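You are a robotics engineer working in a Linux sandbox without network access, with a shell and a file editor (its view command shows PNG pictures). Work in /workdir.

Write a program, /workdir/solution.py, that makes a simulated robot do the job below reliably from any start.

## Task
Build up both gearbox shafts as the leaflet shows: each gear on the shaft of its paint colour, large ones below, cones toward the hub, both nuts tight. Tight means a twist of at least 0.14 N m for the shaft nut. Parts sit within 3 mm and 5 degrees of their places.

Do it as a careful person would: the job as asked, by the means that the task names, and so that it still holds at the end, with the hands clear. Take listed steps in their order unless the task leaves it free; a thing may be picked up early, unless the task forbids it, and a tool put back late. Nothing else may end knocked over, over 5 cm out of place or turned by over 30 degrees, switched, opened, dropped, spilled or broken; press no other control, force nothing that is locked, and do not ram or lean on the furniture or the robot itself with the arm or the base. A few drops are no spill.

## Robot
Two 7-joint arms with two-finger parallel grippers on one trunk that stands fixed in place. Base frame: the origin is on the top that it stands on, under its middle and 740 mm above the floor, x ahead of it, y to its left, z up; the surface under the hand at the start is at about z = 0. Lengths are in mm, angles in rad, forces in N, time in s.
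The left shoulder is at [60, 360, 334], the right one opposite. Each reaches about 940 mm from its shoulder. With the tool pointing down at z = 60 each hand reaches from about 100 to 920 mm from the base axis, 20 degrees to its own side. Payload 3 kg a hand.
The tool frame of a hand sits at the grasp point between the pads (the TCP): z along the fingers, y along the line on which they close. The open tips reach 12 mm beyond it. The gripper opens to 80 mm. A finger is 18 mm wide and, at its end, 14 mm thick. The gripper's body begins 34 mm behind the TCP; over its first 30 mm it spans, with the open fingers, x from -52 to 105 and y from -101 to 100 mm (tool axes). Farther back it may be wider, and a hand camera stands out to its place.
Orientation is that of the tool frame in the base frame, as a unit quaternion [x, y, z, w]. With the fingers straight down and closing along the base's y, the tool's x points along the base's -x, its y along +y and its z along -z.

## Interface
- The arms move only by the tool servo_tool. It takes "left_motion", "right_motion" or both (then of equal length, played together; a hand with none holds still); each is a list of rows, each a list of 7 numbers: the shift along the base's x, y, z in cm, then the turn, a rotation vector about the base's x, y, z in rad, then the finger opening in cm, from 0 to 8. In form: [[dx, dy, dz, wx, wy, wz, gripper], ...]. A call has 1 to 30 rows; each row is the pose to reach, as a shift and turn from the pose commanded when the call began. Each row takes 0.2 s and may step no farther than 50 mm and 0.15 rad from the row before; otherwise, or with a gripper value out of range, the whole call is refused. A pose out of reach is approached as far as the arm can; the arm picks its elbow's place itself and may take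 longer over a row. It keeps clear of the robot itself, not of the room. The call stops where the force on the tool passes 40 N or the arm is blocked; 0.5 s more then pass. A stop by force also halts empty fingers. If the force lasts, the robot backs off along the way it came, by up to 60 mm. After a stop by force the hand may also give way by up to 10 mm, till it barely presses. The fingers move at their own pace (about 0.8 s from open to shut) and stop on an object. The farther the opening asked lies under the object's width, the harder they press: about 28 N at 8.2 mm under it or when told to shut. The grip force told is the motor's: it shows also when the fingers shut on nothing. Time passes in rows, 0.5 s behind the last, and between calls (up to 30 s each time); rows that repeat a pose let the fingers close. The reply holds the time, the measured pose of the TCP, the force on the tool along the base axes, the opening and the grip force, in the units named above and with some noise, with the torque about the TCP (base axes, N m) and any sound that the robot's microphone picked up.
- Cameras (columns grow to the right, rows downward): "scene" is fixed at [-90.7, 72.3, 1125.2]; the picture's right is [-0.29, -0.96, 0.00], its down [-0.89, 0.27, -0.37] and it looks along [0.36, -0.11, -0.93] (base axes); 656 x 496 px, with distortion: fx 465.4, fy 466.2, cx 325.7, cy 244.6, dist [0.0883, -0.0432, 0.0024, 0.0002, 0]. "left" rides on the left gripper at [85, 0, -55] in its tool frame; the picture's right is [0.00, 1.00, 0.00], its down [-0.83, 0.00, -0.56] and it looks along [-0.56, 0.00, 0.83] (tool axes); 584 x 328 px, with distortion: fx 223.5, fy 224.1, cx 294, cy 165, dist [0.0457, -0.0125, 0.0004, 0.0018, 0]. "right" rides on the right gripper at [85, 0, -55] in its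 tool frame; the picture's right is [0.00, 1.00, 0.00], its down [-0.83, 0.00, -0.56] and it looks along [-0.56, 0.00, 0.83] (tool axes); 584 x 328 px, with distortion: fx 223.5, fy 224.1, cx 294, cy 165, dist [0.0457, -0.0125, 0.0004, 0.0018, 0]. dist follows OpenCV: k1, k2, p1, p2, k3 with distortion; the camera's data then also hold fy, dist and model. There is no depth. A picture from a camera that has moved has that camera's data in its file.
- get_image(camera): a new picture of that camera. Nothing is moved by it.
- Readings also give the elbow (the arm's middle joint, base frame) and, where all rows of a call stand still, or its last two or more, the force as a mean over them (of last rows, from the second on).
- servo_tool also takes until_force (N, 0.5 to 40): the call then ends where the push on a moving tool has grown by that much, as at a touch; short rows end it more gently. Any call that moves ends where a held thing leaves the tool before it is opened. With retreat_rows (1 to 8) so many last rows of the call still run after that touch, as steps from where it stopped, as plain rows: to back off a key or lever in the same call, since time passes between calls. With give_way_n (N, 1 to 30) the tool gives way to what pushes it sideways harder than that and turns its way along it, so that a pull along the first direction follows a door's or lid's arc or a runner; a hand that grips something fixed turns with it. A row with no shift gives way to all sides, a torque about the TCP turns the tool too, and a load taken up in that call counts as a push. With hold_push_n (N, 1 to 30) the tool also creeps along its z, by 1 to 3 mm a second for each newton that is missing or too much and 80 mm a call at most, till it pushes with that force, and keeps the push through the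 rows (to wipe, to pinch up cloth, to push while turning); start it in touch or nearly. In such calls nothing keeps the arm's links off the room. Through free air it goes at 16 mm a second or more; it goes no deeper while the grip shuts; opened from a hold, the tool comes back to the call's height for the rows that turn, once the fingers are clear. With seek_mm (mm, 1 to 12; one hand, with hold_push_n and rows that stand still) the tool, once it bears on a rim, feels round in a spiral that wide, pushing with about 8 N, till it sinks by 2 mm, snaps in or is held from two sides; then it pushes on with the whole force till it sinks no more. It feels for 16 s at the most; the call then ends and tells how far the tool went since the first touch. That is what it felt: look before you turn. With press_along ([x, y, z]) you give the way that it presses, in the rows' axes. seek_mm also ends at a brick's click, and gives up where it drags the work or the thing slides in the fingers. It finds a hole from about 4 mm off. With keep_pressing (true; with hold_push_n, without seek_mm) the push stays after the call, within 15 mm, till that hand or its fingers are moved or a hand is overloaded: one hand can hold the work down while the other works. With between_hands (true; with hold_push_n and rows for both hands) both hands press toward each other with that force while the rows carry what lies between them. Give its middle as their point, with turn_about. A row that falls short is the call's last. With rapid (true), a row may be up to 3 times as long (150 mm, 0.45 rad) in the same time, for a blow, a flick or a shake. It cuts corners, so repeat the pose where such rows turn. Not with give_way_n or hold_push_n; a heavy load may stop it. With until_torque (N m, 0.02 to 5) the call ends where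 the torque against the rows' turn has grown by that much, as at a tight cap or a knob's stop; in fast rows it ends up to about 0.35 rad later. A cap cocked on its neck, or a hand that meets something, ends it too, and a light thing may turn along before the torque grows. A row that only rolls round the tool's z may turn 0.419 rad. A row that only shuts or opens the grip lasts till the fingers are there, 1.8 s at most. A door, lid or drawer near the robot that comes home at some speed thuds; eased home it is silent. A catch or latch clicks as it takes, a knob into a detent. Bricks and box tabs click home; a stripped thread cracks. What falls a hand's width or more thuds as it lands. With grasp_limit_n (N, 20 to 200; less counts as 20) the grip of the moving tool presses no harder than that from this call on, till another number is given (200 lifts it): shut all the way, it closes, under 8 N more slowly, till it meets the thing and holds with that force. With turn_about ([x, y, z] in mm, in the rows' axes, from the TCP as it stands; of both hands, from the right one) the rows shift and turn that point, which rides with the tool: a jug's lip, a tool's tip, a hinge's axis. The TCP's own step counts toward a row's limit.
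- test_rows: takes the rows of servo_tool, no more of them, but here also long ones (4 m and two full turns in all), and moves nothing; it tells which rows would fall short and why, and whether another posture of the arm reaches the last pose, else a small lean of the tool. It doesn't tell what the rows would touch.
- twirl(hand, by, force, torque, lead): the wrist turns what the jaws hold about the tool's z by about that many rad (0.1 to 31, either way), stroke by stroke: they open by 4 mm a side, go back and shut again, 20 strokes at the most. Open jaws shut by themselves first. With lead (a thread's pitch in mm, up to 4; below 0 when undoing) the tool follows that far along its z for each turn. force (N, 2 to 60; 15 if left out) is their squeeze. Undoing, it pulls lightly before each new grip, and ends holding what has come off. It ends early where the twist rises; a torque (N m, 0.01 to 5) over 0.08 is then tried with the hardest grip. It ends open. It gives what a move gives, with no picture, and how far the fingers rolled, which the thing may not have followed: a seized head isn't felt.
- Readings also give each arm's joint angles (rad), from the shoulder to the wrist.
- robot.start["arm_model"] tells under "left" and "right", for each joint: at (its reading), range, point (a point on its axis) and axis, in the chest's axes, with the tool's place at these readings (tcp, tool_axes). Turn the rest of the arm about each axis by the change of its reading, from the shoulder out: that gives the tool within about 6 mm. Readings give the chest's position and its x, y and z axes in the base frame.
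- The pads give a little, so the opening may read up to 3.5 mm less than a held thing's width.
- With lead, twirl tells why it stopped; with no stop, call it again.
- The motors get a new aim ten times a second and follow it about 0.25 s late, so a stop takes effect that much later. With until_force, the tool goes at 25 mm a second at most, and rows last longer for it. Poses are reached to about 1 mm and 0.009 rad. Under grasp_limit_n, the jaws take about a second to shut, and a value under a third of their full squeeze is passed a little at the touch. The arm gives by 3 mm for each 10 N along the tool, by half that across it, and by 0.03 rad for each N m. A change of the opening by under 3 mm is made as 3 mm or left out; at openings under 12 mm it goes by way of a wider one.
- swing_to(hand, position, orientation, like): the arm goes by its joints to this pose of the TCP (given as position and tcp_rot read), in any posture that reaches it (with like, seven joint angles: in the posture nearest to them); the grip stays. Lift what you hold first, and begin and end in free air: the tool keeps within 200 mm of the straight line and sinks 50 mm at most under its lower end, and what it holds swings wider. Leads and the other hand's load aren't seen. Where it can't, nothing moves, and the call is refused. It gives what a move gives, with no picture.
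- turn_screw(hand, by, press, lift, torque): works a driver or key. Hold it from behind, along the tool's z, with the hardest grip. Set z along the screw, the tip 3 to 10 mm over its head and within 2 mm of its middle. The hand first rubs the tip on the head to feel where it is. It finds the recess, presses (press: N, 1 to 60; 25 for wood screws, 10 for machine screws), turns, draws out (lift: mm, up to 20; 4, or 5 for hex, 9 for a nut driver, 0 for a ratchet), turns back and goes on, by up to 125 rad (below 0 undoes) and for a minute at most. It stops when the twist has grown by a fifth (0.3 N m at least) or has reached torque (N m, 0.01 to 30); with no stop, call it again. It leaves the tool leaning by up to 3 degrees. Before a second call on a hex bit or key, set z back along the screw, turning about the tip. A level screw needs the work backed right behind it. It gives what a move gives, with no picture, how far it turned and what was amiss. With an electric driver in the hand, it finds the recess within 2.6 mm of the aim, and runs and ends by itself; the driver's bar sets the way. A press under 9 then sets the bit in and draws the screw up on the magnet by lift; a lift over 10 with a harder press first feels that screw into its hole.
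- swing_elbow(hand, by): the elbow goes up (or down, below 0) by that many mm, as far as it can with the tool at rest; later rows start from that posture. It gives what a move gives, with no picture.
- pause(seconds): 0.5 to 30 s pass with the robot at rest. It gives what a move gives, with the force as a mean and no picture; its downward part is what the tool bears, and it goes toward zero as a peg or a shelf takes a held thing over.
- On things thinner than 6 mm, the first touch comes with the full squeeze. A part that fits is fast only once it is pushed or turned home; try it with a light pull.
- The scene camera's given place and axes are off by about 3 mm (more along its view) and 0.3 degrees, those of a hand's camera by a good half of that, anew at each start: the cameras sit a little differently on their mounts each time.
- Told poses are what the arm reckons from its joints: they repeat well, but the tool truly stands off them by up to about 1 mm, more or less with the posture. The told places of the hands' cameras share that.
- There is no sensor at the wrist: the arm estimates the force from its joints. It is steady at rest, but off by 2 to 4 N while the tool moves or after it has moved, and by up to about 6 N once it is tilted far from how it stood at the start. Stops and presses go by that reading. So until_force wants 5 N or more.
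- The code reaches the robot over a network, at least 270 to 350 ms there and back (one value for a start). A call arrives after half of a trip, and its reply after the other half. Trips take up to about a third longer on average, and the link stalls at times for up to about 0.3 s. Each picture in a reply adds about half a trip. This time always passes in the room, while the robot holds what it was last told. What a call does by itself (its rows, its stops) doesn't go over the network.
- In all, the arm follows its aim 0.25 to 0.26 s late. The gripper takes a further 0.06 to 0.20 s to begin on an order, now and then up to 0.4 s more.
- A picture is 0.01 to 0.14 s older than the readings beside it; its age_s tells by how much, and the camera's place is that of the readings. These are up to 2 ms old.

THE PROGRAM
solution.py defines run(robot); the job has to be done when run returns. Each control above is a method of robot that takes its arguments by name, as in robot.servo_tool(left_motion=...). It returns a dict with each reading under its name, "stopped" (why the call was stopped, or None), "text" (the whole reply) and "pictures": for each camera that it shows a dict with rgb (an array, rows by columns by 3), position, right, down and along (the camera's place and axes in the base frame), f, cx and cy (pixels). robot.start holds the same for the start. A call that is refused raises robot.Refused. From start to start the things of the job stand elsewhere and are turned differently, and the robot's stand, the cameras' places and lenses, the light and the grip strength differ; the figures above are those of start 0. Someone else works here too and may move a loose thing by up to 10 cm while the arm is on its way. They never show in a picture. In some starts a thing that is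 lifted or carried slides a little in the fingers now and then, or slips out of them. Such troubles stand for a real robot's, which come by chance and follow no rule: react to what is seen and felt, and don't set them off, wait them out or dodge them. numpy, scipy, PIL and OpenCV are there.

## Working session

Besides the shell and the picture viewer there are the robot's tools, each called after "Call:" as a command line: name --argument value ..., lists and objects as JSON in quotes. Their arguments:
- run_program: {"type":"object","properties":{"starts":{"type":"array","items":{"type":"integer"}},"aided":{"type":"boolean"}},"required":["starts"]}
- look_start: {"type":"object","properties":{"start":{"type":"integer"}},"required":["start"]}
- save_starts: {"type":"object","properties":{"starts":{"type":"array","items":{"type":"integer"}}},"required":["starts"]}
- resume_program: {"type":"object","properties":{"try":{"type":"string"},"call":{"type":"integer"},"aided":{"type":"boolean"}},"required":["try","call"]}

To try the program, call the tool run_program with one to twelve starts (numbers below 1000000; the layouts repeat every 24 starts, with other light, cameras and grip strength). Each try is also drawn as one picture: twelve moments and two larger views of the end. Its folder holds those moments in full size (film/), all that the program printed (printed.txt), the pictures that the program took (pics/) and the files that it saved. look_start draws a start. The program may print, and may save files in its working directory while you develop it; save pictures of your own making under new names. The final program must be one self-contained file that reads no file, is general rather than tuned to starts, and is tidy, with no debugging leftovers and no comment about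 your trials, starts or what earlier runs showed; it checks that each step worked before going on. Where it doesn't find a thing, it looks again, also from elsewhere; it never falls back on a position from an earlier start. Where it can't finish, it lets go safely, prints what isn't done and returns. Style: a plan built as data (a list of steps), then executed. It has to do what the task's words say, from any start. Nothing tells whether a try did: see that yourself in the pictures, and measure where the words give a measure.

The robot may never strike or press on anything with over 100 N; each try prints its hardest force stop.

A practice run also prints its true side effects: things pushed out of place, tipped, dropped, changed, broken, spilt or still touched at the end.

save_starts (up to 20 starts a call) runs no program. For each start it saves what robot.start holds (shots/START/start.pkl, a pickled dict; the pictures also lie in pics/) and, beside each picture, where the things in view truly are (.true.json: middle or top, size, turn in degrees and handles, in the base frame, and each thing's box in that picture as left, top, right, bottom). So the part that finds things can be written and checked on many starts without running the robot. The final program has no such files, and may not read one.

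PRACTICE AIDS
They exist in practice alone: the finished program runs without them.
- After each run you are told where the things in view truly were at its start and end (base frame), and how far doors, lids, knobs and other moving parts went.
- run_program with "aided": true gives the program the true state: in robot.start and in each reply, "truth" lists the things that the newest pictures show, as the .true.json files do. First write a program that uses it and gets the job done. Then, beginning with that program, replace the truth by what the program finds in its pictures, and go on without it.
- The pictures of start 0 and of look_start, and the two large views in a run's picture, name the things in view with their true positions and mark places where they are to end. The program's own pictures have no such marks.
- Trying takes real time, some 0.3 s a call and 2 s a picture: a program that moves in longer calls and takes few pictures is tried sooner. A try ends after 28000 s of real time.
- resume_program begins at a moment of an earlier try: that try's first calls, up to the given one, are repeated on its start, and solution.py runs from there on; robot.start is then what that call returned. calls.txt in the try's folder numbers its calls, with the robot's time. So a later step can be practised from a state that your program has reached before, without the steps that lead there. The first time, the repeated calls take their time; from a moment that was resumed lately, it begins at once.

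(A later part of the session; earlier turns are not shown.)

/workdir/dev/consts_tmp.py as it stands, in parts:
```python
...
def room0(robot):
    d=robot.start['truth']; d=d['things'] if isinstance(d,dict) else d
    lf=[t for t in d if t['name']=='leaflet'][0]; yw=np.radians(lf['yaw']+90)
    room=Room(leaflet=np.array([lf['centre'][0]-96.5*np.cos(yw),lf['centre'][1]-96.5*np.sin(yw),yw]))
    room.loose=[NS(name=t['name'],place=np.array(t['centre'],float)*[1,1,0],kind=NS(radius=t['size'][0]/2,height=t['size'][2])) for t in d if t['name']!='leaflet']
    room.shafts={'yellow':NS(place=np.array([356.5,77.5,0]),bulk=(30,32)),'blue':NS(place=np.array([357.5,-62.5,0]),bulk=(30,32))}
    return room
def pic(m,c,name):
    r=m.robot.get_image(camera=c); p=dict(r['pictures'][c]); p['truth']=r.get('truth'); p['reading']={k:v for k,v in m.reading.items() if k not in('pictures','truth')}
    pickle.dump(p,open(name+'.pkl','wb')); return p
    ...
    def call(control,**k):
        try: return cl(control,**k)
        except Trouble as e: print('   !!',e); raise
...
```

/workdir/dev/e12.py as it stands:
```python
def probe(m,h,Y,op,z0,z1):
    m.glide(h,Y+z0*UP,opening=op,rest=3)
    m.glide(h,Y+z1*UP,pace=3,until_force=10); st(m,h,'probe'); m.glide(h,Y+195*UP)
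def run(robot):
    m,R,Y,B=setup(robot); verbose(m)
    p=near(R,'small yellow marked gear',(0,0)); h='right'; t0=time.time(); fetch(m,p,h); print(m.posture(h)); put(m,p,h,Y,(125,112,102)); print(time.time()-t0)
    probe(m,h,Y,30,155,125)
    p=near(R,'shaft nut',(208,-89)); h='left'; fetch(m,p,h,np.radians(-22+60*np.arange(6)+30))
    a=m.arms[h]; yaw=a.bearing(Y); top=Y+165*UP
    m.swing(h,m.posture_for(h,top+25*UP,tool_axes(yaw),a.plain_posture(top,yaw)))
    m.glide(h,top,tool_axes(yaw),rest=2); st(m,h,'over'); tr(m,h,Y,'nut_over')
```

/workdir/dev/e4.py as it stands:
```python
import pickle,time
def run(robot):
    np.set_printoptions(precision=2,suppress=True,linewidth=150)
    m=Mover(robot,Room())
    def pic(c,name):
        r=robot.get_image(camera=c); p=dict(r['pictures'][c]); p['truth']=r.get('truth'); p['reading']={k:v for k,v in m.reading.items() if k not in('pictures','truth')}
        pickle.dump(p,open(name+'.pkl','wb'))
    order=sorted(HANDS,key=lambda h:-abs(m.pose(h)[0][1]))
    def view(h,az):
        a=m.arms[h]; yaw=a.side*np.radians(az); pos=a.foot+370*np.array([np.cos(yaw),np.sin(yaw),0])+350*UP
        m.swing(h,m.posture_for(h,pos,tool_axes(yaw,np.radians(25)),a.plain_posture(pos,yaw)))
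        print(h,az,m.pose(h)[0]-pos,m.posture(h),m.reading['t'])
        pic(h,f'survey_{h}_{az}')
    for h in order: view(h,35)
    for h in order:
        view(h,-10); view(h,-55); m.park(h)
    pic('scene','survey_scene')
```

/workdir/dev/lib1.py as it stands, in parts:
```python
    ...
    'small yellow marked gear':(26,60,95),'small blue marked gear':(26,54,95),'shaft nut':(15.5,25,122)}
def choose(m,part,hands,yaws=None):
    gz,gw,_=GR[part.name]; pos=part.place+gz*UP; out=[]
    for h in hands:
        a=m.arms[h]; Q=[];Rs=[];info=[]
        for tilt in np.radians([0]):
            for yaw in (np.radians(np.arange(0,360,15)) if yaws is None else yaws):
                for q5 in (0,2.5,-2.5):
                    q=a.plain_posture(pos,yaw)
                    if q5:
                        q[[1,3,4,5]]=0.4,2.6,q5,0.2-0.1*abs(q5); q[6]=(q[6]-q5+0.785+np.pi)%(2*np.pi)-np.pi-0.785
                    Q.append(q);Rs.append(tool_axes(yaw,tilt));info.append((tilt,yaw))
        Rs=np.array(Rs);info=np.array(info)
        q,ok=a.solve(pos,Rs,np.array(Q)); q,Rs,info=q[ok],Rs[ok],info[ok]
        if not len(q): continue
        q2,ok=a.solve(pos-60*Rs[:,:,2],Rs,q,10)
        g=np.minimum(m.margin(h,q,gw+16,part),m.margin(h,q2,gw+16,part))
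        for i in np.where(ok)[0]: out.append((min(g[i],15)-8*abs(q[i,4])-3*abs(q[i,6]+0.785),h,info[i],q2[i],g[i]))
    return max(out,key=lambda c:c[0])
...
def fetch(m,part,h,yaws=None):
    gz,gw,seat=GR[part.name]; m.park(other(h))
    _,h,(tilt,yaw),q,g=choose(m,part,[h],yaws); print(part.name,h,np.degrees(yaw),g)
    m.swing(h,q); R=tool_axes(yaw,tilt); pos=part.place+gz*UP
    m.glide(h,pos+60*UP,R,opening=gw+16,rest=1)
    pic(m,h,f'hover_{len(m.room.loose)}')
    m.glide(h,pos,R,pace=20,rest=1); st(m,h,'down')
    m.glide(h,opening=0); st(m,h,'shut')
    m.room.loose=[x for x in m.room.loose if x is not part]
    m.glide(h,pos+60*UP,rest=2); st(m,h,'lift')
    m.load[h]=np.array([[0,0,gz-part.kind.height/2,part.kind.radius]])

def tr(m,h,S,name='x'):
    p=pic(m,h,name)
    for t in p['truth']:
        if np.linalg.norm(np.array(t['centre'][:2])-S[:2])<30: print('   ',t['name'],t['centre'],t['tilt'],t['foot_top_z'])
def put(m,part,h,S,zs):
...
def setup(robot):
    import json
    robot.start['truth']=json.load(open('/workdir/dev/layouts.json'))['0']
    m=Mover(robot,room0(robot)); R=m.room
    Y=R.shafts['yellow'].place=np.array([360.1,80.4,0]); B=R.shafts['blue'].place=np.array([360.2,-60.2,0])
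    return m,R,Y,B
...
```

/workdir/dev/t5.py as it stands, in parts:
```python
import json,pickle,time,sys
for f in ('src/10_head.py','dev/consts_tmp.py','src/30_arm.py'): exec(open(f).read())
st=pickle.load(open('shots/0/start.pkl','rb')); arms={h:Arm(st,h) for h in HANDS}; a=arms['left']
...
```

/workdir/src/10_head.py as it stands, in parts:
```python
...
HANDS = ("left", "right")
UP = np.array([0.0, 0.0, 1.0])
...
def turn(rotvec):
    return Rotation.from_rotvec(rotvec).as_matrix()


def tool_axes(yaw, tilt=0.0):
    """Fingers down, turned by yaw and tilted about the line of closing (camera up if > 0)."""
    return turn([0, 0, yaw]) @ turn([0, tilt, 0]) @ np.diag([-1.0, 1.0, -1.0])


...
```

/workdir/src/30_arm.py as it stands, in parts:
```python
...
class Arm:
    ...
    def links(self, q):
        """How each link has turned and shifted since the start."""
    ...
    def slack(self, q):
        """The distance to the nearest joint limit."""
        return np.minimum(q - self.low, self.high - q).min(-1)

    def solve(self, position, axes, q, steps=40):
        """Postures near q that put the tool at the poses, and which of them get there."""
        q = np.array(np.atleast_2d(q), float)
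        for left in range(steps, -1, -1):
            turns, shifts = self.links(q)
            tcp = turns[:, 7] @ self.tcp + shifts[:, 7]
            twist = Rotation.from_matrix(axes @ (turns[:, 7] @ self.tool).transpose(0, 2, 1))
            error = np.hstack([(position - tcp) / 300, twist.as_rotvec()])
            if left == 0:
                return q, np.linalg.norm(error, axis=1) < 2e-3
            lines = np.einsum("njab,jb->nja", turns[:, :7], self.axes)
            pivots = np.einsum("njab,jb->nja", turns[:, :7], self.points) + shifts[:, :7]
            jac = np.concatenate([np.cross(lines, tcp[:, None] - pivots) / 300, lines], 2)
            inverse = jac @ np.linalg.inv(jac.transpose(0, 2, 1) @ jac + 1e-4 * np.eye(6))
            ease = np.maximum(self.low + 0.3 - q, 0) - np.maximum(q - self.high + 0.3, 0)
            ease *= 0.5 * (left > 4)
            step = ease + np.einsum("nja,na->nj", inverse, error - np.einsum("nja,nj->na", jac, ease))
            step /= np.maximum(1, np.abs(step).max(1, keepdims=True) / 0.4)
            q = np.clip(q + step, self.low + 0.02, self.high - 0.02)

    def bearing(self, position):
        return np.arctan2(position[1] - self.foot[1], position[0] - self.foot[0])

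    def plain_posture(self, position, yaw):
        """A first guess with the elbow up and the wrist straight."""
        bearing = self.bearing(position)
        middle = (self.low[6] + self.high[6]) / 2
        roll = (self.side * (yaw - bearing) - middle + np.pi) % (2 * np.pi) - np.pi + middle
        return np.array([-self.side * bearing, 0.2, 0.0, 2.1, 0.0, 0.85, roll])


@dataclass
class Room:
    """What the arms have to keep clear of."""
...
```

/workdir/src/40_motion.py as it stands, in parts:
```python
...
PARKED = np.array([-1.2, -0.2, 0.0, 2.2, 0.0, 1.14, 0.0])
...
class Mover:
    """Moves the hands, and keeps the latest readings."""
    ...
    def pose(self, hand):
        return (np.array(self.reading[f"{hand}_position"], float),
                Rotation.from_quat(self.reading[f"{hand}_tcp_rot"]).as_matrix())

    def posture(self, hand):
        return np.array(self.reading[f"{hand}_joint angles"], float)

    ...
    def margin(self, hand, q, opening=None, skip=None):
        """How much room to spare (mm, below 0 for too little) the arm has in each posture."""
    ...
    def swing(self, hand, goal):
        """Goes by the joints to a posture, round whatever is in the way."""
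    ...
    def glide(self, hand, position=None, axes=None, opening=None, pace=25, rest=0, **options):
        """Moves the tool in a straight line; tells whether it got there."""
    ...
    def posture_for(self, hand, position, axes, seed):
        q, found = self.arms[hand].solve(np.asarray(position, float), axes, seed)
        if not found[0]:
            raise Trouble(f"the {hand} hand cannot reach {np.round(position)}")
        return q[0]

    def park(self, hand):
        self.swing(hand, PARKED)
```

```bash
cd /workdir && python - <<'EOF'
s=open('src/30_arm.py').read()
a=s.index('    def solve'); b=s.index('    def bearing')
s=s[:a]+'''    def linearise(self, q, position, axes):
        """How far the tool is from the poses, and how the joints move it (300 mm count as 1 rad)."""
        turns, shifts = self.links(q)
        tcp = turns[:, 7] @ self.tcp + shifts[:, 7]
        twist = Rotation.from_matrix(axes @ (turns[:, 7] @ self.tool).transpose(0, 2, 1))
        lines = np.einsum("njab,jb->nja", turns[:, :7], self.axes)
        pivots = np.einsum("njab,jb->nja", turns[:, :7], self.points) + shifts[:, :7]
        return (np.hstack([(position - tcp) / 300, twist.as_rotvec()]),
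                np.concatenate([np.cross(lines, tcp[:, None] - pivots) / 300, lines], 2))

    def solve(self, position, axes, q, steps=40):
        """Postures near q that put the tool at the poses, and which of them get there."""
        q = np.array(np.atleast_2d(q), float)
        for left in range(steps, 0, -1):
            error, jac = self.linearise(q, position, axes)
            inverse = jac @ np.linalg.inv(jac.transpose(0, 2, 1) @ jac + 1e-4 * np.eye(6))
            ease = np.maximum(self.low + 0.35 - q, 0) - np.maximum(q - self.high + 0.35, 0)
            ease *= 0.5 * (left > 4)
            step = ease + np.einsum("nja,na->nj", inverse, error - np.einsum("nja,nj->na", jac, ease))
            step /= np.maximum(1, np.abs(step).max(1, keepdims=True) / 0.4)
            q = np.clip(q + step, self.low + 0.02, self.high - 0.02)
        return q, np.linalg.norm(self.linearise(q, position, axes)[0], axis=1) < 2e-3

    def shifted(self, start, shift):
        """Postures with the tool shifted; it may lean a little where that spares the joints."""
        q, (position, axes) = start, self.pose(start)
        weight = np.array([100, 100, 100, 3, 3, 10])
        for _ in range(5):
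            error, jac = self.linearise(q, position + shift, axes)
            pull = np.einsum("nja,na->nj", jac * weight, error * weight) + start - q
            normal = (jac * weight) @ (jac * weight).transpose(0, 2, 1) + np.eye(7)
            q = q + np.linalg.solve(normal, pull[..., None])[..., 0]
        return q

'''+s[b:]
a=s.index('    def plain_posture'); b=s.index('@dataclass\nclass Room')
s=s[:a]+'''    def seed(self, position, yaw, wrist=0.0):
        """A first guess with the elbow up and the forearm rolled by wrist."""
        bearing = self.bearing(position)
        middle = (self.low[6] + self.high[6]) / 2
        roll = (self.side * (yaw - bearing) - wrist - middle + np.pi) % (2 * np.pi) - np.pi + middle
        if wrist:
            return np.array([-self.side * bearing, 0.4, 0.0, 2.6, wrist, 0.2 - 0.1 * abs(wrist), roll])
        return np.array([-self.side * bearing, 0.2, 0.0, 2.1, 0.0, 0.85, roll])


'''+s[b:]
open('src/30_arm.py','w').write(s)
for f in ('dev/lib1.py','dev/e12.py','dev/e4.py'):
    t=open(f).read().replace('plain_posture','seed'); open(f,'w').write(t)
EOF
cat > dev/t6.py <<'EOF'
import json,pickle,time,sys
for f in ('src/10_head.py','dev/consts_tmp.py','src/30_arm.py','src/40_motion.py'): exec(open(f).read())
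st=pickle.load(open('shots/0/start.pkl','rb')); L=json.load(open('dev/layouts.json'))
GR={'ball bearing':(17,50,38),'large yellow marked gear':(26.7,47,52),'large blue marked gear':(26.7,47,52),'brass synchro ring':(13.5,47,70),'synchro hub':(20,60,77),
    'small yellow marked gear':(26,60,95),'small blue marked gear':(26,54,95),'shaft nut':(15.5,25,122)}
def cands(m,part,tilts=(0,),yaws=np.radians(np.arange(0,360,15))):
    gz,gw,_=GR[part.name]; pos=part.place+gz*UP; out=[]
    for h in HANDS:
        a=m.arms[h]; near=np.linalg.norm(pos[:2]-a.foot[:2])<340
        info=np.array([(t,y,w) for t in np.radians(tilts) for y in yaws for w in ((0,-1.6,1.6,-2.5,2.5) if near else (0,))])
        Rs=np.array([tool_axes(y,t) for t,y,w in info]); Q=np.array([a.seed(pos,y,w) for t,y,w in info])
        q,ok=a.solve(pos,Rs,Q); q,Rs,info=q[ok],Rs[ok],info[ok]
        if not len(q): continue
        q2=a.shifted(q,-50*Rs[:,:,2])
        g=np.minimum(m.margin(h,q,gw+16,part),m.margin(h,q2,gw+16,part)); sl=np.minimum(a.slack(q),a.slack(q2))
        lean=np.arccos(np.clip((a.pose(q2)[1][:,:,2]*Rs[:,:,2]).sum(1),-1,1))
        sc=np.minimum(g,30)+40*np.minimum(sl,0.3)-3*abs(q[:,4])-30*abs(info[:,0])-5*abs(q[:,2])-1*abs(q[:,6]+0.785)
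        out+=[(sc[i].round(),h,np.degrees(info[i,:2]).round(),q[i],g[i].round(),sl[i].round(2),lean[i].round(2)) for i in range(len(q))]
    return sorted(out,key=lambda c:-c[0])
if __name__=='__main__':
  for s,d in L.items():
    s2=dict(st); s2['truth']=d; s2['left_joint angles']=s2['right_joint angles']=PARKED; rb=NS(start=s2); room=room0(rb); room.shafts={}
    m=Mover(rb,room)
    for p in room.loose:
        c=cands(m,p)
        if not c or c[0][4]<20 or c[0][5]<0.15:
            print(s,p.name[:12],p.place[:2],*(c[0][1:] if c else []))
            c=cands(m,p,(-22,-12,15,30))
            print('        tilted',*c[0][1:])
EOF
time python dev/t6.py
```

```text
0 ball bearing [132.  10.] left [  0. 210.] [ 1.37  0.33  0.    2.8  -0.    0.02 -1.25] 8.0 0.18 0.02
        tilted left [-12. 210.] [ 0.94  0.38  0.5   2.72  1.04  0.02 -2.25] 27.0 0.23 0.05
0 brass synchr [ 142. -260.] left [  0. 195.] [ 1.44  0.74 -0.    1.88  0.    0.52 -1.44] -46.0 0.99 0.0
        tilted left [-12. 240.] [ 1.32  0.72  0.12  1.99  0.21  0.28 -0.89] 12.0 0.85 0.0
0 small blue m [155. 248.] left [  0. 120.] [ 0.35  0.24  0.17  2.97 -2.58  0.08 -1.09] -7.0 0.01 0.06
        tilted right [-12. 120.] [ 1.29  0.67  0.12  2.04  0.22  0.28 -0.92] 25.0 0.86 0.0
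1 synchro hub [ 235. -328.] right [  0. 165.] [-0.16  0.29  0.05  2.87 -2.55  0.03 -0.44] 21.0 0.1 0.07
        tilted left [-12. 225.] [ 1.22  0.9   0.09  1.57  0.21  0.58 -1.25] 27.0 0.83 0.0
1 small blue m [163.  31.] left [  0. 195.] [ 1.27  0.28  0.    2.84 -0.    0.02 -1.61] 33.0 0.14 0.02
        tilted right [-12. 225.] [ 1.25  0.36  0.05  2.55  0.21  0.42 -2.83] 33.0 0.48 0.02
2 brass synchr [174. 272.] left [  0. 120.] [ 0.04  0.31  0.24  2.96 -2.59  0.14 -1.33] -10.0 0.01 0.05
        tilted left [-12. 150.] [ 0.68  0.42 -0.27  2.81 -2.54 -0.16 -0.72] 27.0 0.19 0.08
2 large blue m [ 189. -353.] right [  0. 150.] [-0.6   0.23  0.26  3.02 -2.6   0.11 -0.36] -26.0 -0.04 0.05
        tilted right [-12. 180.] [ 0.18  0.36 -0.37  2.87 -2.55 -0.17 -0.78] 13.0 0.13 0.1
2 brass synchr [107. 177.] right [  0. 105.] [ 1.48  0.58 -0.    2.21 -0.    0.35 -0.35] 17.0 0.78 0.01
        tilted right [-12. 150.] [ 1.29  0.58  0.18  2.25  0.38  0.25 -1.54] 27.0 0.73 0.01
2 brass synchr [ 174. -499.] right [  0. 120.] [-1.26  0.32  0.09  2.86 -2.55  0.05 -0.72] 23.0 0.11 0.07
        tilted right [-12.  90.] [-1.04  0.43 -0.26  2.79 -2.24 -0.21 -0.61] 27.0 0.21 0.1
3 large blue m [ 372. -468.] right [0. 0.] [ 0.19  0.3  -0.28  2.8   1.01  0.1  -1.09] 28.0 0.12 0.12
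        tilted right [15.  0.] [-0.3   0.26 -0.03  2.74 -0.2   0.4  -0.13] 53.0 0.29 0.02
3 brass synchr [ 172. -448.] right [  0. 120.] [-1.3   0.31  0.25  2.97 -2.59  0.14 -0.56] -12.0 0.0 0.05
        tilted right [-12. 135.] [-0.64  0.42 -0.27  2.82 -2.54 -0.15 -0.73] 27.0 0.18 0.08
4 small blue m [103. 222.] right [ 0. 90.] [ 1.5   0.63 -0.    2.06 -0.    0.46 -0.07] -12.0 0.94 0.01
        tilted right [-12. 105.] [ 1.41  0.61  0.09  2.18  0.14  0.15 -0.49] 28.0 0.73 0.01
4 shaft nut [ 489. -177.] right [ 0. 45.] [ 0.4   0.46 -0.    2.46 -0.    0.22 -0.38] 19.0 0.53 0.01
        tilted right [15. 15.] [0.39 0.51 0.01 2.29 0.05 0.61 0.09] 21.0 0.75 0.01
6 ball bearing [184. 286.] left [  0. 120.] [-0.06  0.29  0.23  2.96 -2.59  0.12 -1.44] -9.0 0.01 0.05
        tilted left [-12. 150.] [ 0.67  0.42 -0.34  2.81 -2.54 -0.17 -0.8 ] 28.0 0.17 0.09
6 brass synchr [166. 507.] left [  0. 210.] [-1.31  0.32  0.08  2.86 -2.55  0.05 -1.31] 25.0 0.11 0.07
        tilted left [-12. 270.] [-1.01  0.44 -0.33  2.79 -2.2  -0.23 -0.7 ] 27.0 0.22 0.1
7 large yellow [161. 509.] left [  0. 210.] [-1.24  0.26 -0.01  2.87 -2.55 -0.01 -1.32] 23.0 0.11 0.08
        tilted left [-12. 270.] [-1.06  0.4  -0.23  2.74 -2.52 -0.26 -0.33] 37.0 0.18 0.06
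8 brass synchr [369. 426.] left [0. 0.] [ 0.16  0.35 -0.1   2.78  1.2   0.04 -1.13] 30.0 0.14 0.11
        tilted left [15. 30.] [-0.24  0.29  0.03  2.77  0.22  0.34  0.1 ] 37.0 0.26 0.02
8 synchro hub [ 154. -243.] right [  0. 210.] [ 0.36  0.28  0.19  2.95 -2.58  0.1  -0.55] -3.0 0.02 0.06
        tilted left [-12. 240.] [ 1.29  0.68  0.12  2.05  0.23  0.26 -0.93] 30.0 0.84 0.0
8 small blue m [149. 517.] left [  0. 240.] [-1.32  0.27 -0.01  2.87 -2.55 -0.   -0.87] 23.0 0.11 0.08
        tilted left [-12. 210.] [-1.02  0.41  0.26  2.73  2.52 -0.26  0.37] 39.0 0.17 0.07
8 brass synchr [95.  0.] left [  0. 210.] [ 1.47  0.35  0.    2.78 -0.    0.02 -1.14] -27.0 0.2 0.02
        tilted left [-22. 165.] [ 1.27  0.36  0.16  2.63  0.77  0.43 -2.73] 10.0 0.38 0.03
9 ball bearing [ 126. -242.] left [  0. 225.] [ 1.46  0.69 -0.    1.96  0.    0.49 -0.89] -31.0 1.04 0.01
        tilted left [-12. 240.] [ 1.34  0.68  0.12  2.07  0.22  0.24 -0.88] 21.0 0.81 0.0
11 brass synchr [224. 291.] left [  0. 150.] [ 0.01  0.32  0.09  2.86 -2.55  0.05 -1.01] 22.0 0.1 0.07
        tilted left [-12. 180.] [ 0.37  0.45 -0.24  2.72 -2.52 -0.23 -0.49] 27.0 0.21 0.06
11 synchro hub [ 204. -213.] left [  0. 225.] [ 1.32  0.66 -0.    2.03  0.    0.46 -1.03] 19.0 0.97 0.01
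        tilted left [-12. 210.] [ 1.17  0.66  0.14  2.05  0.31  0.41 -1.62] 33.0 0.94 0.01
12 ball bearing [ 221. -255.] right [  0. 180.] [ 0.3   0.32  0.01  2.83 -2.54  0.01 -0.29] 34.0 0.14 0.07
        tilted left [-12. 255.] [ 1.22  0.73  0.09  1.96  0.17  0.27 -0.71] 30.0 0.85 0.0
12 brass synchr [ 163. -515.] right [  0. 105.] [-1.32  0.33  0.06  2.84 -2.54  0.03 -0.55] 29.0 0.13 0.07
        tilted right [-12.  90.] [-0.95  0.45 -0.41  2.79 -2.14 -0.26 -0.78] 27.0 0.2 0.1
14 brass synchr [189. 297.] left [  0. 150.] [-0.17  0.31  0.25  2.96 -2.59  0.14 -1.01] -10.0 0.01 0.05
        tilted left [-12. 150.] [ 0.61  0.43 -0.34  2.81 -2.54 -0.16 -0.86] 25.0 0.17 0.09
15 synchro hub [ 161. -258.] right [  0. 195.] [ 0.2   0.27  0.22  2.97 -2.59  0.11 -0.4 ] -10.0 0.0 0.05
        tilted left [-12. 240.] [ 1.29  0.71  0.12  1.99  0.22  0.3  -0.92] 20.0 0.87 0.0
16 brass synchr [102. -63.] left [  0. 150.] [ 1.47  0.42 -0.    2.59  0.    0.14 -2.19] 5.0 0.4 0.01
        tilted left [-12. 120.] [ 1.42  0.43  0.04  2.47  0.16  0.44 -2.88] 27.0 0.56 0.01
17 brass synchr [ 202. -348.] right [  0. 150.] [-0.55  0.31  0.25  2.96 -2.59  0.14 -0.33] -12.0 0.0 0.05
        tilted right [-12. 195.] [ 0.3   0.43 -0.38  2.82 -2.54 -0.15 -0.93] 26.0 0.17 0.09
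18 brass synchr [159. 234.] left [  0. 120.] [ 0.4   0.31  0.17  2.92 -2.57  0.1  -1.05] 6.0 0.05 0.06
        tilted right [-12. 105.] [ 1.31  0.68  0.1   2.1   0.16  0.18 -0.61] 27.0 0.76 0.0
18 small yellow [ 222. -294.] right [  0. 195.] [ 0.08  0.26  0.02  2.89 -2.56  0.01 -0.75] 18.0 0.09 0.08
        tilted left [-12. 195.] [ 1.22  0.83  0.08  1.66  0.24  0.67 -1.79] 31.0 0.9 0.0
19 brass synchr [167. 278.] left [  0. 150.] [-0.03  0.31  0.28  2.99 -2.6   0.16 -0.82] -21.0 -0.02 0.04
        tilted left [-12. 150.] [ 0.64  0.42 -0.25  2.84 -2.54 -0.13 -0.73] 19.0 0.18 0.09
20 brass synchr [180. 355.] right [  0. 120.] [ 1.4   0.99  0.    1.38 -0.    0.77 -0.69] -72.0 0.74 0.0
        tilted left [-12. 180.] [ 0.02  0.4  -0.25  2.88 -2.55 -0.09 -0.81] 6.0 0.14 0.1
20 small blue m [338. 536.] left [  0. 270.] [-1.08  0.31  0.27  2.8  -1.02  0.09 -1.37] 28.0 0.12 0.12
        tilted left [15. 15.] [-0.54  0.26 -0.02  2.74 -0.18  0.4  -0.12] 52.0 0.29 0.02
21 ball bearing [188. 265.] left [  0. 120.] [ 0.14  0.29  0.16  2.92 -2.57  0.09 -1.32] 5.0 0.05 0.06
        tilted right [-12. 135.] [ 1.24  0.74  0.12  1.9   0.25  0.4  -1.26] 25.0 0.98 0.0
21 large blue m [175.  56.] right [  0. 150.] [ 1.3   0.38 -0.    2.58 -0.    0.18 -1.32] 18.0 0.41 0.01
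        tilted right [-12. 225.] [ 1.24  0.4   0.04  2.46  0.18  0.47 -2.81] 34.0 0.57 0.01
21 brass synchr [ 182. -420.] right [  0. 135.] [-1.13  0.31  0.28  2.98 -2.6   0.16 -0.62] -20.0 -0.01 0.04
        tilted right [-12. 150.] [-0.42  0.42 -0.28  2.83 -2.54 -0.14 -0.77] 22.0 0.18 0.09
22 small yellow [ 213. -405.] right [  0. 135.] [-0.71  0.25  0.1   2.93 -2.57  0.05 -0.4 ] 4.0 0.04 0.07
        tilted right [-12. 150.] [-0.18  0.4  -0.35  2.78 -2.53 -0.24 -0.61] 39.0 0.18 0.08
22 shaft nut [441.  39.] right [ 0. 15.] [ 0.81  0.6  -0.    2.17 -0.    0.38  0.55] 13.0 0.83 0.01
        tilted right [-12.  30.] [ 0.9   0.59 -0.1   2.28 -0.13  0.07  0.43] 14.0 0.64 0.01
23 brass synchr [211. 340.] left [  0. 150.] [-0.43  0.31  0.21  2.94 -2.58  0.12 -1.32] -0.0 0.03 0.05
        tilted left [-12. 195.] [ 0.    0.43 -0.19  2.79 -2.53 -0.17 -0.53] 26.0 0.21 0.07
23 ball bearing [ 195. -242.] right [  0. 240.] [ 0.36  0.31  0.07  2.87 -2.55  0.04 -1.21] 22.0 0.1 0.07
        tilted left [-12. 240.] [ 1.22  0.7   0.13  2.02  0.24  0.29 -1.  ] 23.0 0.86 0.0
real	0m38.479s
user	0m37.685s
sys	0m0.601s
```

```bash
cd /workdir && python - <<'EOF'
s=open('dev/lib1.py').read()
t=open('dev/t6.py').read()
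c=t[t.index('def cands'):t.index("if __name__")].replace("def cands(m,part,tilts=(0,),","def cands(m,part,hands,tilts=(0,),").replace("for h in HANDS:","for h in hands:").replace("lean[i].round(2))","q2[i])")
a=s.index('def choose'); b=s.index('def st(')
s=s[:a]+c+s[b:]
s=s.replace("_,h,(tilt,yaw),q,g=choose(m,part,[h],yaws); print(part.name,h,np.degrees(yaw),g)","_,h,ty,q0,g,sl,q=(cands(m,part,[h]) if yaws is None else cands(m,part,[h],yaws=yaws))[0]; tilt,yaw=np.radians(ty); print(part.name,h,ty,g,sl,q0,q)")
s=s.replace("m.glide(h,pos+60*UP,R,opening=gw+16,rest=1)","hov=m.aim[h]; m.glide(h,opening=gw+16,rest=1); print(m.posture(h))").replace("m.glide(h,pos+60*UP,rest=2); st(m,h,'lift')","print(m.posture(h)); m.glide(h,*hov,rest=2); st(m,h,'lift'); pic(m,h,f'held_{len(m.room.loose)}')")
s=s.replace("        if np.linalg.norm(np.array(t['centre'][:2])-S[:2])<30: print","        if np.linalg.norm(np.array(t['centre'][:2])-S[:2])<30 and t['centre'][2]>100: print")
open('dev/lib1.py','w').write(s)
EOF
cat src/10_head.py dev/consts_tmp.py src/30_arm.py src/40_motion.py dev/lib1.py dev/e12.py > solution.py
```

```text
(no output)
```

Call:
resume_program --try "021_start0" --call 132 --aided true

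```text
start 0: the program ran to its end; ended at 285 s after 36 calls; force stops 0; side effects: gs nut1 is still touched; picture: runs/022_start0/film.png
truly, at the start (base frame, mm): ball bearing middle [132.0, 10.0, 7.0], turned 157.0 degrees; large yellow marked gear middle [381.0, 264.0, 14.0], turned 29.0 degrees; brass synchro ring middle [268.0, 225.0, 4.0], turned 156.0 degrees; synchro hub middle [594.0, 287.0, 11.0], turned -64.0 degrees; brass synchro ring middle [524.0, 33.0, 4.0], turned 161.0 degrees; small yellow marked gear middle [239.0, -451.0, 14.0], turned -46.0 degrees; ball bearing middle [553.0, -340.0, 7.0], turned -122.0 degrees; large blue marked gear middle [404.0, -253.0, 14.0], turned 43.0 degrees; brass synchro ring middle [259.0, -3.0, 4.0], turned -120.0 degrees; synchro hub middle [296.0, -249.0, 11.0], turned 114.0 degrees; brass synchro ring middle [142.0, -260.0, 4.0], turned -113.0 degrees; small blue marked gear middle [155.0, 248.0, 14.0], turned -137.0 degrees; shaft nut middle [509.0, -39.0, 7.0], turned -142.0 degrees; shaft nut middle [208.0, -89.0, 7.0], turned -22.0 degrees; leaflet middle [677.0, -20.0, 133.0], turned -88.0 degrees
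truly, at the end (base frame, mm): ball bearing middle [132.0, 10.0, 7.0], turned 157.0 degrees; large yellow marked gear middle [360.0, 80.0, 68.0], turned 46.0 degrees; synchro hub middle [360.0, 80.0, 88.0], turned -51.0 degrees; brass synchro ring middle [360.0, 80.0, 99.0], turned 118.0 degrees; small yellow marked gear middle [360.0, 80.0, 109.0], turned -141.0 degrees; large blue marked gear middle [404.0, -253.0, 14.0], turned 43.0 degrees; brass synchro ring middle [259.0, -3.0, 4.0], turned -120.0 degrees; synchro hub middle [296.0, -249.0, 11.0], turned 114.0 degrees; brass synchro ring middle [142.0, -260.0, 4.0], turned -113.0 degrees; small blue marked gear middle [155.0, 248.0, 14.0], turned -137.0 degrees; shaft nut middle [509.0, -39.0, 7.0], turned -142.0 degrees; shaft nut middle [360.0, 81.0, 156.0], turned -13.0 degrees; leaflet middle [677.0, -20.0, 133.0], turned -88.0 degrees
[ 0.97  0.14 -0.    2.26 -0.    0.74  0.  ] [360.  80. 201.] True [-0.04 -0.    0.04  0.   -0.   -0.    0.  ]
over       t=241.5 [360.5  80.  176. ] [-0.7  3.  -2.4] 59.6 28.1 None None
    small yellow marked gear [361.0, 80.0, 164.0] 0 [150.0, 178.0]
b125       t=244.3 [360.5  80.1 151.1] [-0.2  1.6 -0.3] 59.6 28.0 None None
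b112       t=246.1 [360.3  79.9 138. ] [-0.4  0.7 -1.1] 59.6 28.2 None None
b102       t=247.8 [360.3  79.8 128.1] [-0.6  0.6 -2.3] 59.6 28.7 None None
    small yellow marked gear [360.0, 80.0, 116.0] 1 [102.0, 130.0]
open       t=249.9 [360.3  79.8 128.1] [-0.1  0.8  0.3] 76.4 0.1 None None
    small yellow marked gear [360.0, 80.0, 109.0] 0 [95.0, 123.0]
28.38525366783142
probe      t=256.6 [360.6  80.7 134.8] [-1.4  0.5  0.5] 30.4 0.1 stopped in row 10 (right hand): the force on the tool changed by as much as was asked; the commanded pose now lies on the row's line, as far along as the tool got None
   route 2 None 0.0 [ 80.49 149.94]
   route 114 3 0.02 [ 80.49 149.94]
   swing right [-0.47 -0.02  0.09  2.3   0.11  1.03  0.06] [ 505. -523.  245.] True [ 0.4   0.   -0.39  0.   -0.01 -0.01  0.01]
   swing right [-1.2  -0.2   0.    2.2   0.    1.14  0.  ] [ 238. -817.  368.] True [ 0.01  0.   -0.01 -0.   -0.    0.    0.01]
shaft nut left [  0. 308.] 30.0 0.55 [ 1.25  0.47  0.    2.44 -0.    0.23  0.34] [ 1.25  0.32  0.    2.48 -0.    0.32  0.34]
   route 2 None 0.0 [149.56  42.56]
   route 90 4 0.23 [149.56  42.56]
   swing left [-0.42 -0.06 -0.09  2.07 -0.03  1.2   0.56] [510. 619. 349.] True [-0.06 -0.    0.06  0.    0.   -0.   -0.  ]
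   swing left [ 0.83  0.05  0.08  2.41 -0.25  0.98  0.15] [350.  38. 179.] True [-0.13  0.    0.13 -0.   -0.   -0.   -0.  ]
   swing left [ 1.25  0.32  0.    2.48 -0.    0.32  0.34] [208. -89.  65.] True [-0.01  0.    0.   -0.   -0.    0.01  0.  ]
[ 1.24  0.33  0.01  2.48 -0.    0.33  0.35]
down       t=276.6 [208.2 -88.6  14.9] [-0.7  0.9 -0.7] 41.2 0.0 None None
shut       t=278.1 [208.3 -88.7  15.1] [-0.6  0.9 -0.5] 23.6 27.9 None None
[ 1.25  0.47  0.    2.44 -0.02  0.23  0.36]
lift       t=279.8 [208.  -89.   65.8] [-2.2 -0.6 -1.6] 23.6 27.5 None None
   route 2 2 0.0 [42.62 49.  ]
   swing left [ 0.75 -0.16  0.    2.68  0.    0.63 -0.  ] [360.  80. 190.] True [ 0.01  0.   -0.01 -0.   -0.    0.01 -0.  ]
over       t=283.9 [360.2  80.6 165.2] [-3.8 -1.3 -2.8] 23.6 28.1 None None
    small yellow marked gear [360.0, 80.0, 109.0] 0 [95.0, 123.0]
    shaft nut [360.0, 81.0, 156.0] 1 [150.0, 163.0]
```

```bash
cd /workdir && tail -2 runs/022_start0/calls.txt; cat > dev/e13.py <<'EOF'
def nut(m,h,name):
    p=pic(m,h,name)
    for t in p['truth']:
        if 'nut' in t['name'] and t['centre'][2]>100: print('    ',t)
def run(robot):
    m,R,Y,B=setup(robot); h='left'; m.asked[h]=0
    m.glide(h,Y+[0,-0.2,157],rest=1); st(m,h,'above'); nut(m,h,'n0')
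    m.glide(h,Y+[0,-0.2,142],pace=1.5,until_force=5); st(m,h,'touch'); nut(m,h,'n1')
    for k in range(6):
        r=m.call('twirl',hand=h,by=12.0,force=15,torque=0.25,lead=1.5); st(m,h,'twirl'); print(r['text'].split('chest axes')[1][60:],[ (k,v) for k,v in r.items() if not k.startswith(('left','right','chest','text','truth','pictures'))],m.posture(h)[6]); nut(m,h,f'n{k+2}')
        if r['stopped']: break
EOF
cat src/10_head.py dev/consts_tmp.py src/30_arm.py src/40_motion.py dev/lib1.py dev/e13.py > solution.py
```

```text
166 283.9 s servo_tool
167 284.3 s get_image
```

Call:
resume_program --try "022_start0" --call 167 --aided true

```text
start 0: the program ran to its end; ended at 446 s after 12 calls; force stops 0; side effects: none; picture: runs/023_start0/film.png
truly, at the start (base frame, mm): ball bearing middle [132.0, 10.0, 7.0], turned 157.0 degrees; large yellow marked gear middle [381.0, 264.0, 14.0], turned 29.0 degrees; brass synchro ring middle [268.0, 225.0, 4.0], turned 156.0 degrees; synchro hub middle [594.0, 287.0, 11.0], turned -64.0 degrees; brass synchro ring middle [524.0, 33.0, 4.0], turned 161.0 degrees; small yellow marked gear middle [239.0, -451.0, 14.0], turned -46.0 degrees; ball bearing middle [553.0, -340.0, 7.0], turned -122.0 degrees; large blue marked gear middle [404.0, -253.0, 14.0], turned 43.0 degrees; brass synchro ring middle [259.0, -3.0, 4.0], turned -120.0 degrees; synchro hub middle [296.0, -249.0, 11.0], turned 114.0 degrees; brass synchro ring middle [142.0, -260.0, 4.0], turned -113.0 degrees; small blue marked gear middle [155.0, 248.0, 14.0], turned -137.0 degrees; shaft nut middle [509.0, -39.0, 7.0], turned -142.0 degrees; shaft nut middle [208.0, -89.0, 7.0], turned -22.0 degrees; leaflet middle [677.0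, -20.0, 133.0], turned -88.0 degrees
truly, at the end (base frame, mm): ball bearing middle [132.0, 10.0, 7.0], turned 157.0 degrees; large yellow marked gear middle [360.0, 80.0, 68.0], turned 46.0 degrees; synchro hub middle [360.0, 80.0, 88.0], turned -52.0 degrees; brass synchro ring middle [360.0, 80.0, 99.0], turned 118.0 degrees; small yellow marked gear middle [360.0, 80.0, 109.0], turned -136.0 degrees; large blue marked gear middle [404.0, -253.0, 14.0], turned 43.0 degrees; brass synchro ring middle [259.0, -3.0, 4.0], turned -120.0 degrees; synchro hub middle [296.0, -249.0, 11.0], turned 114.0 degrees; brass synchro ring middle [142.0, -260.0, 4.0], turned -113.0 degrees; small blue marked gear middle [155.0, 248.0, 14.0], turned -137.0 degrees; shaft nut middle [509.0, -39.0, 7.0], turned -142.0 degrees; shaft nut middle [360.0, 80.0, 130.0], turned -13.0 degrees; leaflet middle [677.0, -20.0, 133.0], turned -88.0 degrees
above      t=285.6 [360.2  80.1 157.1] [-1.6 -1.7 -0.5] 23.2 28.0 None None
     {'name': 'shaft nut', 'centre': [360.0, 80.0, 144.0], 'size': [31.0, 31.0, 13.0], 'yaw': -13.0, 'tilt': 0, 'foot_top_z': [137.0, 150.0]}
touch      t=288.0 [360.2  80.1 152.4] [-0.3 -1.2  0.4] 23.2 28.1 stopped in row 5 (left hand): the force on the tool changed by as much as was asked; the commanded pose now lies on the row's line, as far along as the tool got None
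     {'name': 'shaft nut', 'centre': [360.0, 80.0, 139.0], 'size': [31.0, 31.0, 13.0], 'yaw': -13.0, 'tilt': 0, 'foot_top_z': [132.0, 145.0]}
twirl      t=329.5 [359.8  80.1 149.2] [-1.2 -1.6 -1. ] 37.4 0.0 None None
so far: 1, the hardest at 42 N
fingers rolled: 12.008
strokes: 5 [('stopped', None), ('t', 329.5), ('stops so far', '1, the hardest at 42 N'), ('fingers rolled', 12.008), ('strokes', 5)] -2.588
     {'name': 'shaft nut', 'centre': [360.0, 80.0, 136.0], 'size': [31.0, 31.0, 13.0], 'yaw': 19.0, 'tilt': 0, 'foot_top_z': [129.0, 142.0]}
twirl      t=379.8 [360.1  79.8 145.7] [-1.7  0.8 -0.7] 36.4 0.1 None None
so far: 1, the hardest at 42 N
fingers rolled: 12.008
strokes: 5 [('stopped', None), ('t', 379.8), ('stops so far', '1, the hardest at 42 N'), ('fingers rolled', 12.008), ('strokes', 5)] -2.019
     {'name': 'shaft nut', 'centre': [360.0, 80.0, 133.0], 'size': [31.0, 31.0, 13.0], 'yaw': 51.0, 'tilt': 0, 'foot_top_z': [127.0, 140.0]}
twirl      t=430.1 [360.   79.8 143. ] [-1.8 -0.4 -2.4] 37.4 0.0 None None
so far: 1, the hardest at 42 N
fingers rolled: 12.008
strokes: 5 [('stopped', None), ('t', 430.1), ('stops so far', '1, the hardest at 42 N'), ('fingers rolled', 12.008), ('strokes', 5)] -1.45
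     {'name': 'shaft nut', 'centre': [360.0, 80.0, 130.0], 'size': [31.0, 31.0, 13.0], 'yaw': 83.0, 'tilt': 0, 'foot_top_z': [124.0, 137.0]}
twirl      t=445.4 [360.2  79.5 142.6] [-2.9 -0.2 -1.4] 36.4 0.1 the twist at the wrist rose to the torque asked for None
so far: 1, the hardest at 42 N
fingers rolled: 1.117
strokes: 3
stopped: the twist at the wrist rose to the torque asked for [('stopped', 'the twist at the wrist rose to the torque asked for'), ('t', 445.4), ('stops so far', '1, the hardest at 42 N'), ('fingers rolled', 1.117), ('strokes', 3)] -3.171
     {'name': 'shaft nut', 'centre': [360.0, 80.0, 130.0], 'size': [31.0, 31.0, 13.0], 'yaw': -13.0, 'tilt': 0, 'foot_top_z': [123.0, 136.0]}
```

```bash
cd /workdir && tail -2 runs/023_start0/calls.txt; cat > dev/e14.py <<'EOF'
def nut(m,h,name):
    p=pic(m,h,name)
    return [t['yaw'] for t in p['truth'] if 'nut' in t['name'] and t['centre'][2]>100]
def run(robot):
    m,R,Y,B=setup(robot); h='left'; m.asked[h]=37
    def tq(tag,p=False):
        r=m.reading; print(tag,r[h+'_wrist_torque'],r[h+'_grip_width'],m.posture(h)[6],(r['stopped'] or '')[:50],r.get('sound') or '',nut(m,h,'x') if p else '')
    p,R0=m.pose(h); p=Y+[0,-0.3,139]
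    R0=turn([0,0,2*np.pi/3])@R0
    m.glide(h,p,R0,rest=3); tq('open',True)
    m.glide(h,opening=0,rest=3); tq('shut',True)
    for k in range(1,12):
        m.glide(h,p,turn([0,0,-0.04*k])@R0,rest=2); tq(f'turn {0.04*k:.2f}',True)
    m.glide(h,opening=37,rest=3); tq('open',True)
EOF
cat src/10_head.py dev/consts_tmp.py src/30_arm.py src/40_motion.py dev/lib1.py dev/e14.py > solution.py
```

```text
178 445.4 s twirl
179 445.8 s get_image
```

Call:
resume_program --try "023_start0" --call 178 --aided true

```text
start 0: the program ran to its end; ended at 478 s after 28 calls; force stops 0; side effects: none; picture: runs/024_start0/film.png
truly, at the start (base frame, mm): ball bearing middle [132.0, 10.0, 7.0], turned 157.0 degrees; large yellow marked gear middle [381.0, 264.0, 14.0], turned 29.0 degrees; brass synchro ring middle [268.0, 225.0, 4.0], turned 156.0 degrees; synchro hub middle [594.0, 287.0, 11.0], turned -64.0 degrees; brass synchro ring middle [524.0, 33.0, 4.0], turned 161.0 degrees; small yellow marked gear middle [239.0, -451.0, 14.0], turned -46.0 degrees; ball bearing middle [553.0, -340.0, 7.0], turned -122.0 degrees; large blue marked gear middle [404.0, -253.0, 14.0], turned 43.0 degrees; brass synchro ring middle [259.0, -3.0, 4.0], turned -120.0 degrees; synchro hub middle [296.0, -249.0, 11.0], turned 114.0 degrees; brass synchro ring middle [142.0, -260.0, 4.0], turned -113.0 degrees; small blue marked gear middle [155.0, 248.0, 14.0], turned -137.0 degrees; shaft nut middle [509.0, -39.0, 7.0], turned -142.0 degrees; shaft nut middle [208.0, -89.0, 7.0], turned -22.0 degrees; leaflet middle [677.0, -20.0, 133.0], turned -88.0 degrees
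truly, at the end (base frame, mm): ball bearing middle [132.0, 10.0, 7.0], turned 157.0 degrees; large yellow marked gear middle [360.0, 80.0, 68.0], turned 46.0 degrees; synchro hub middle [360.0, 80.0, 88.0], turned -52.0 degrees; brass synchro ring middle [360.0, 80.0, 99.0], turned 118.0 degrees; small yellow marked gear middle [360.0, 80.0, 109.0], turned -136.0 degrees; large blue marked gear middle [404.0, -253.0, 14.0], turned 43.0 degrees; brass synchro ring middle [259.0, -3.0, 4.0], turned -120.0 degrees; synchro hub middle [296.0, -249.0, 11.0], turned 114.0 degrees; brass synchro ring middle [142.0, -260.0, 4.0], turned -113.0 degrees; small blue marked gear middle [155.0, 248.0, 14.0], turned -137.0 degrees; shaft nut middle [509.0, -39.0, 7.0], turned -142.0 degrees; shaft nut middle [360.0, 80.0, 130.0], turned -13.0 degrees; leaflet middle [677.0, -20.0, 133.0], turned -88.0 degrees
open [0.19, -0.18, -0.01] 36.4 -1.126   [-13.0]
shut [0.18, -0.14, 0.09] 23.6 -1.122   [-13.0]
turn 0.04 [0.2, -0.01, 0.4] 23.8 -1.148   [-13.0]
turn 0.08 [0.18, -0.01, 0.24] 24.4 -1.185   [-13.0]
turn 0.12 [0.22, -0.03, 0.16] 24.8 -1.236   [-13.0]
turn 0.16 [0.06, 0.06, 0.32] 25.2 -1.269   [-13.0]
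turn 0.20 [0.11, -0.01, 0.33] 25.6 -1.306   [-13.0]
turn 0.24 [0.01, -0.16, 0.34] 25.8 -1.344   [-13.0]
turn 0.28 [0.17, -0.02, 0.25] 26.2 -1.391   [-13.0]
turn 0.32 [0.03, -0.22, 0.36] 26.4 -1.424   [-13.0]
turn 0.36 [0.26, 0.06, 0.28] 26.6 -1.461   [-13.0]
turn 0.40 [0.23, 0.05, 0.14] 26.8 -1.503   [-13.0]
turn 0.44 [0.19, 0.11, 0.15] 26.8 -1.539   [-13.0]
open [0.03, 0.11, -0.03] 36.8 -1.553   [-13.0]
```

```bash
cd /workdir && cat > dev/e4.py <<'EOF'
def run(robot):
    m=Mover(robot,Room())
    order=sorted(HANDS,key=lambda h:-abs(m.pose(h)[0][1]))
    def view(h,az):
        a=m.arms[h]; yaw=a.side*np.radians(az); pos=a.foot+370*np.array([np.cos(yaw),np.sin(yaw),0])+350*UP
        m.swing(h,m.posture_for(h,pos,tool_axes(yaw,np.radians(25)),a.seed(pos,yaw)))
        pic(m,h,f'survey_{h}_{az}')
    for h in order: view(h,35)
    for h in order:
        view(h,-10); view(h,-55); m.park(h)
EOF
cat src/10_head.py dev/consts_tmp.py src/30_arm.py src/40_motion.py dev/e4.py > solution.py
```

```text
(no output)
```

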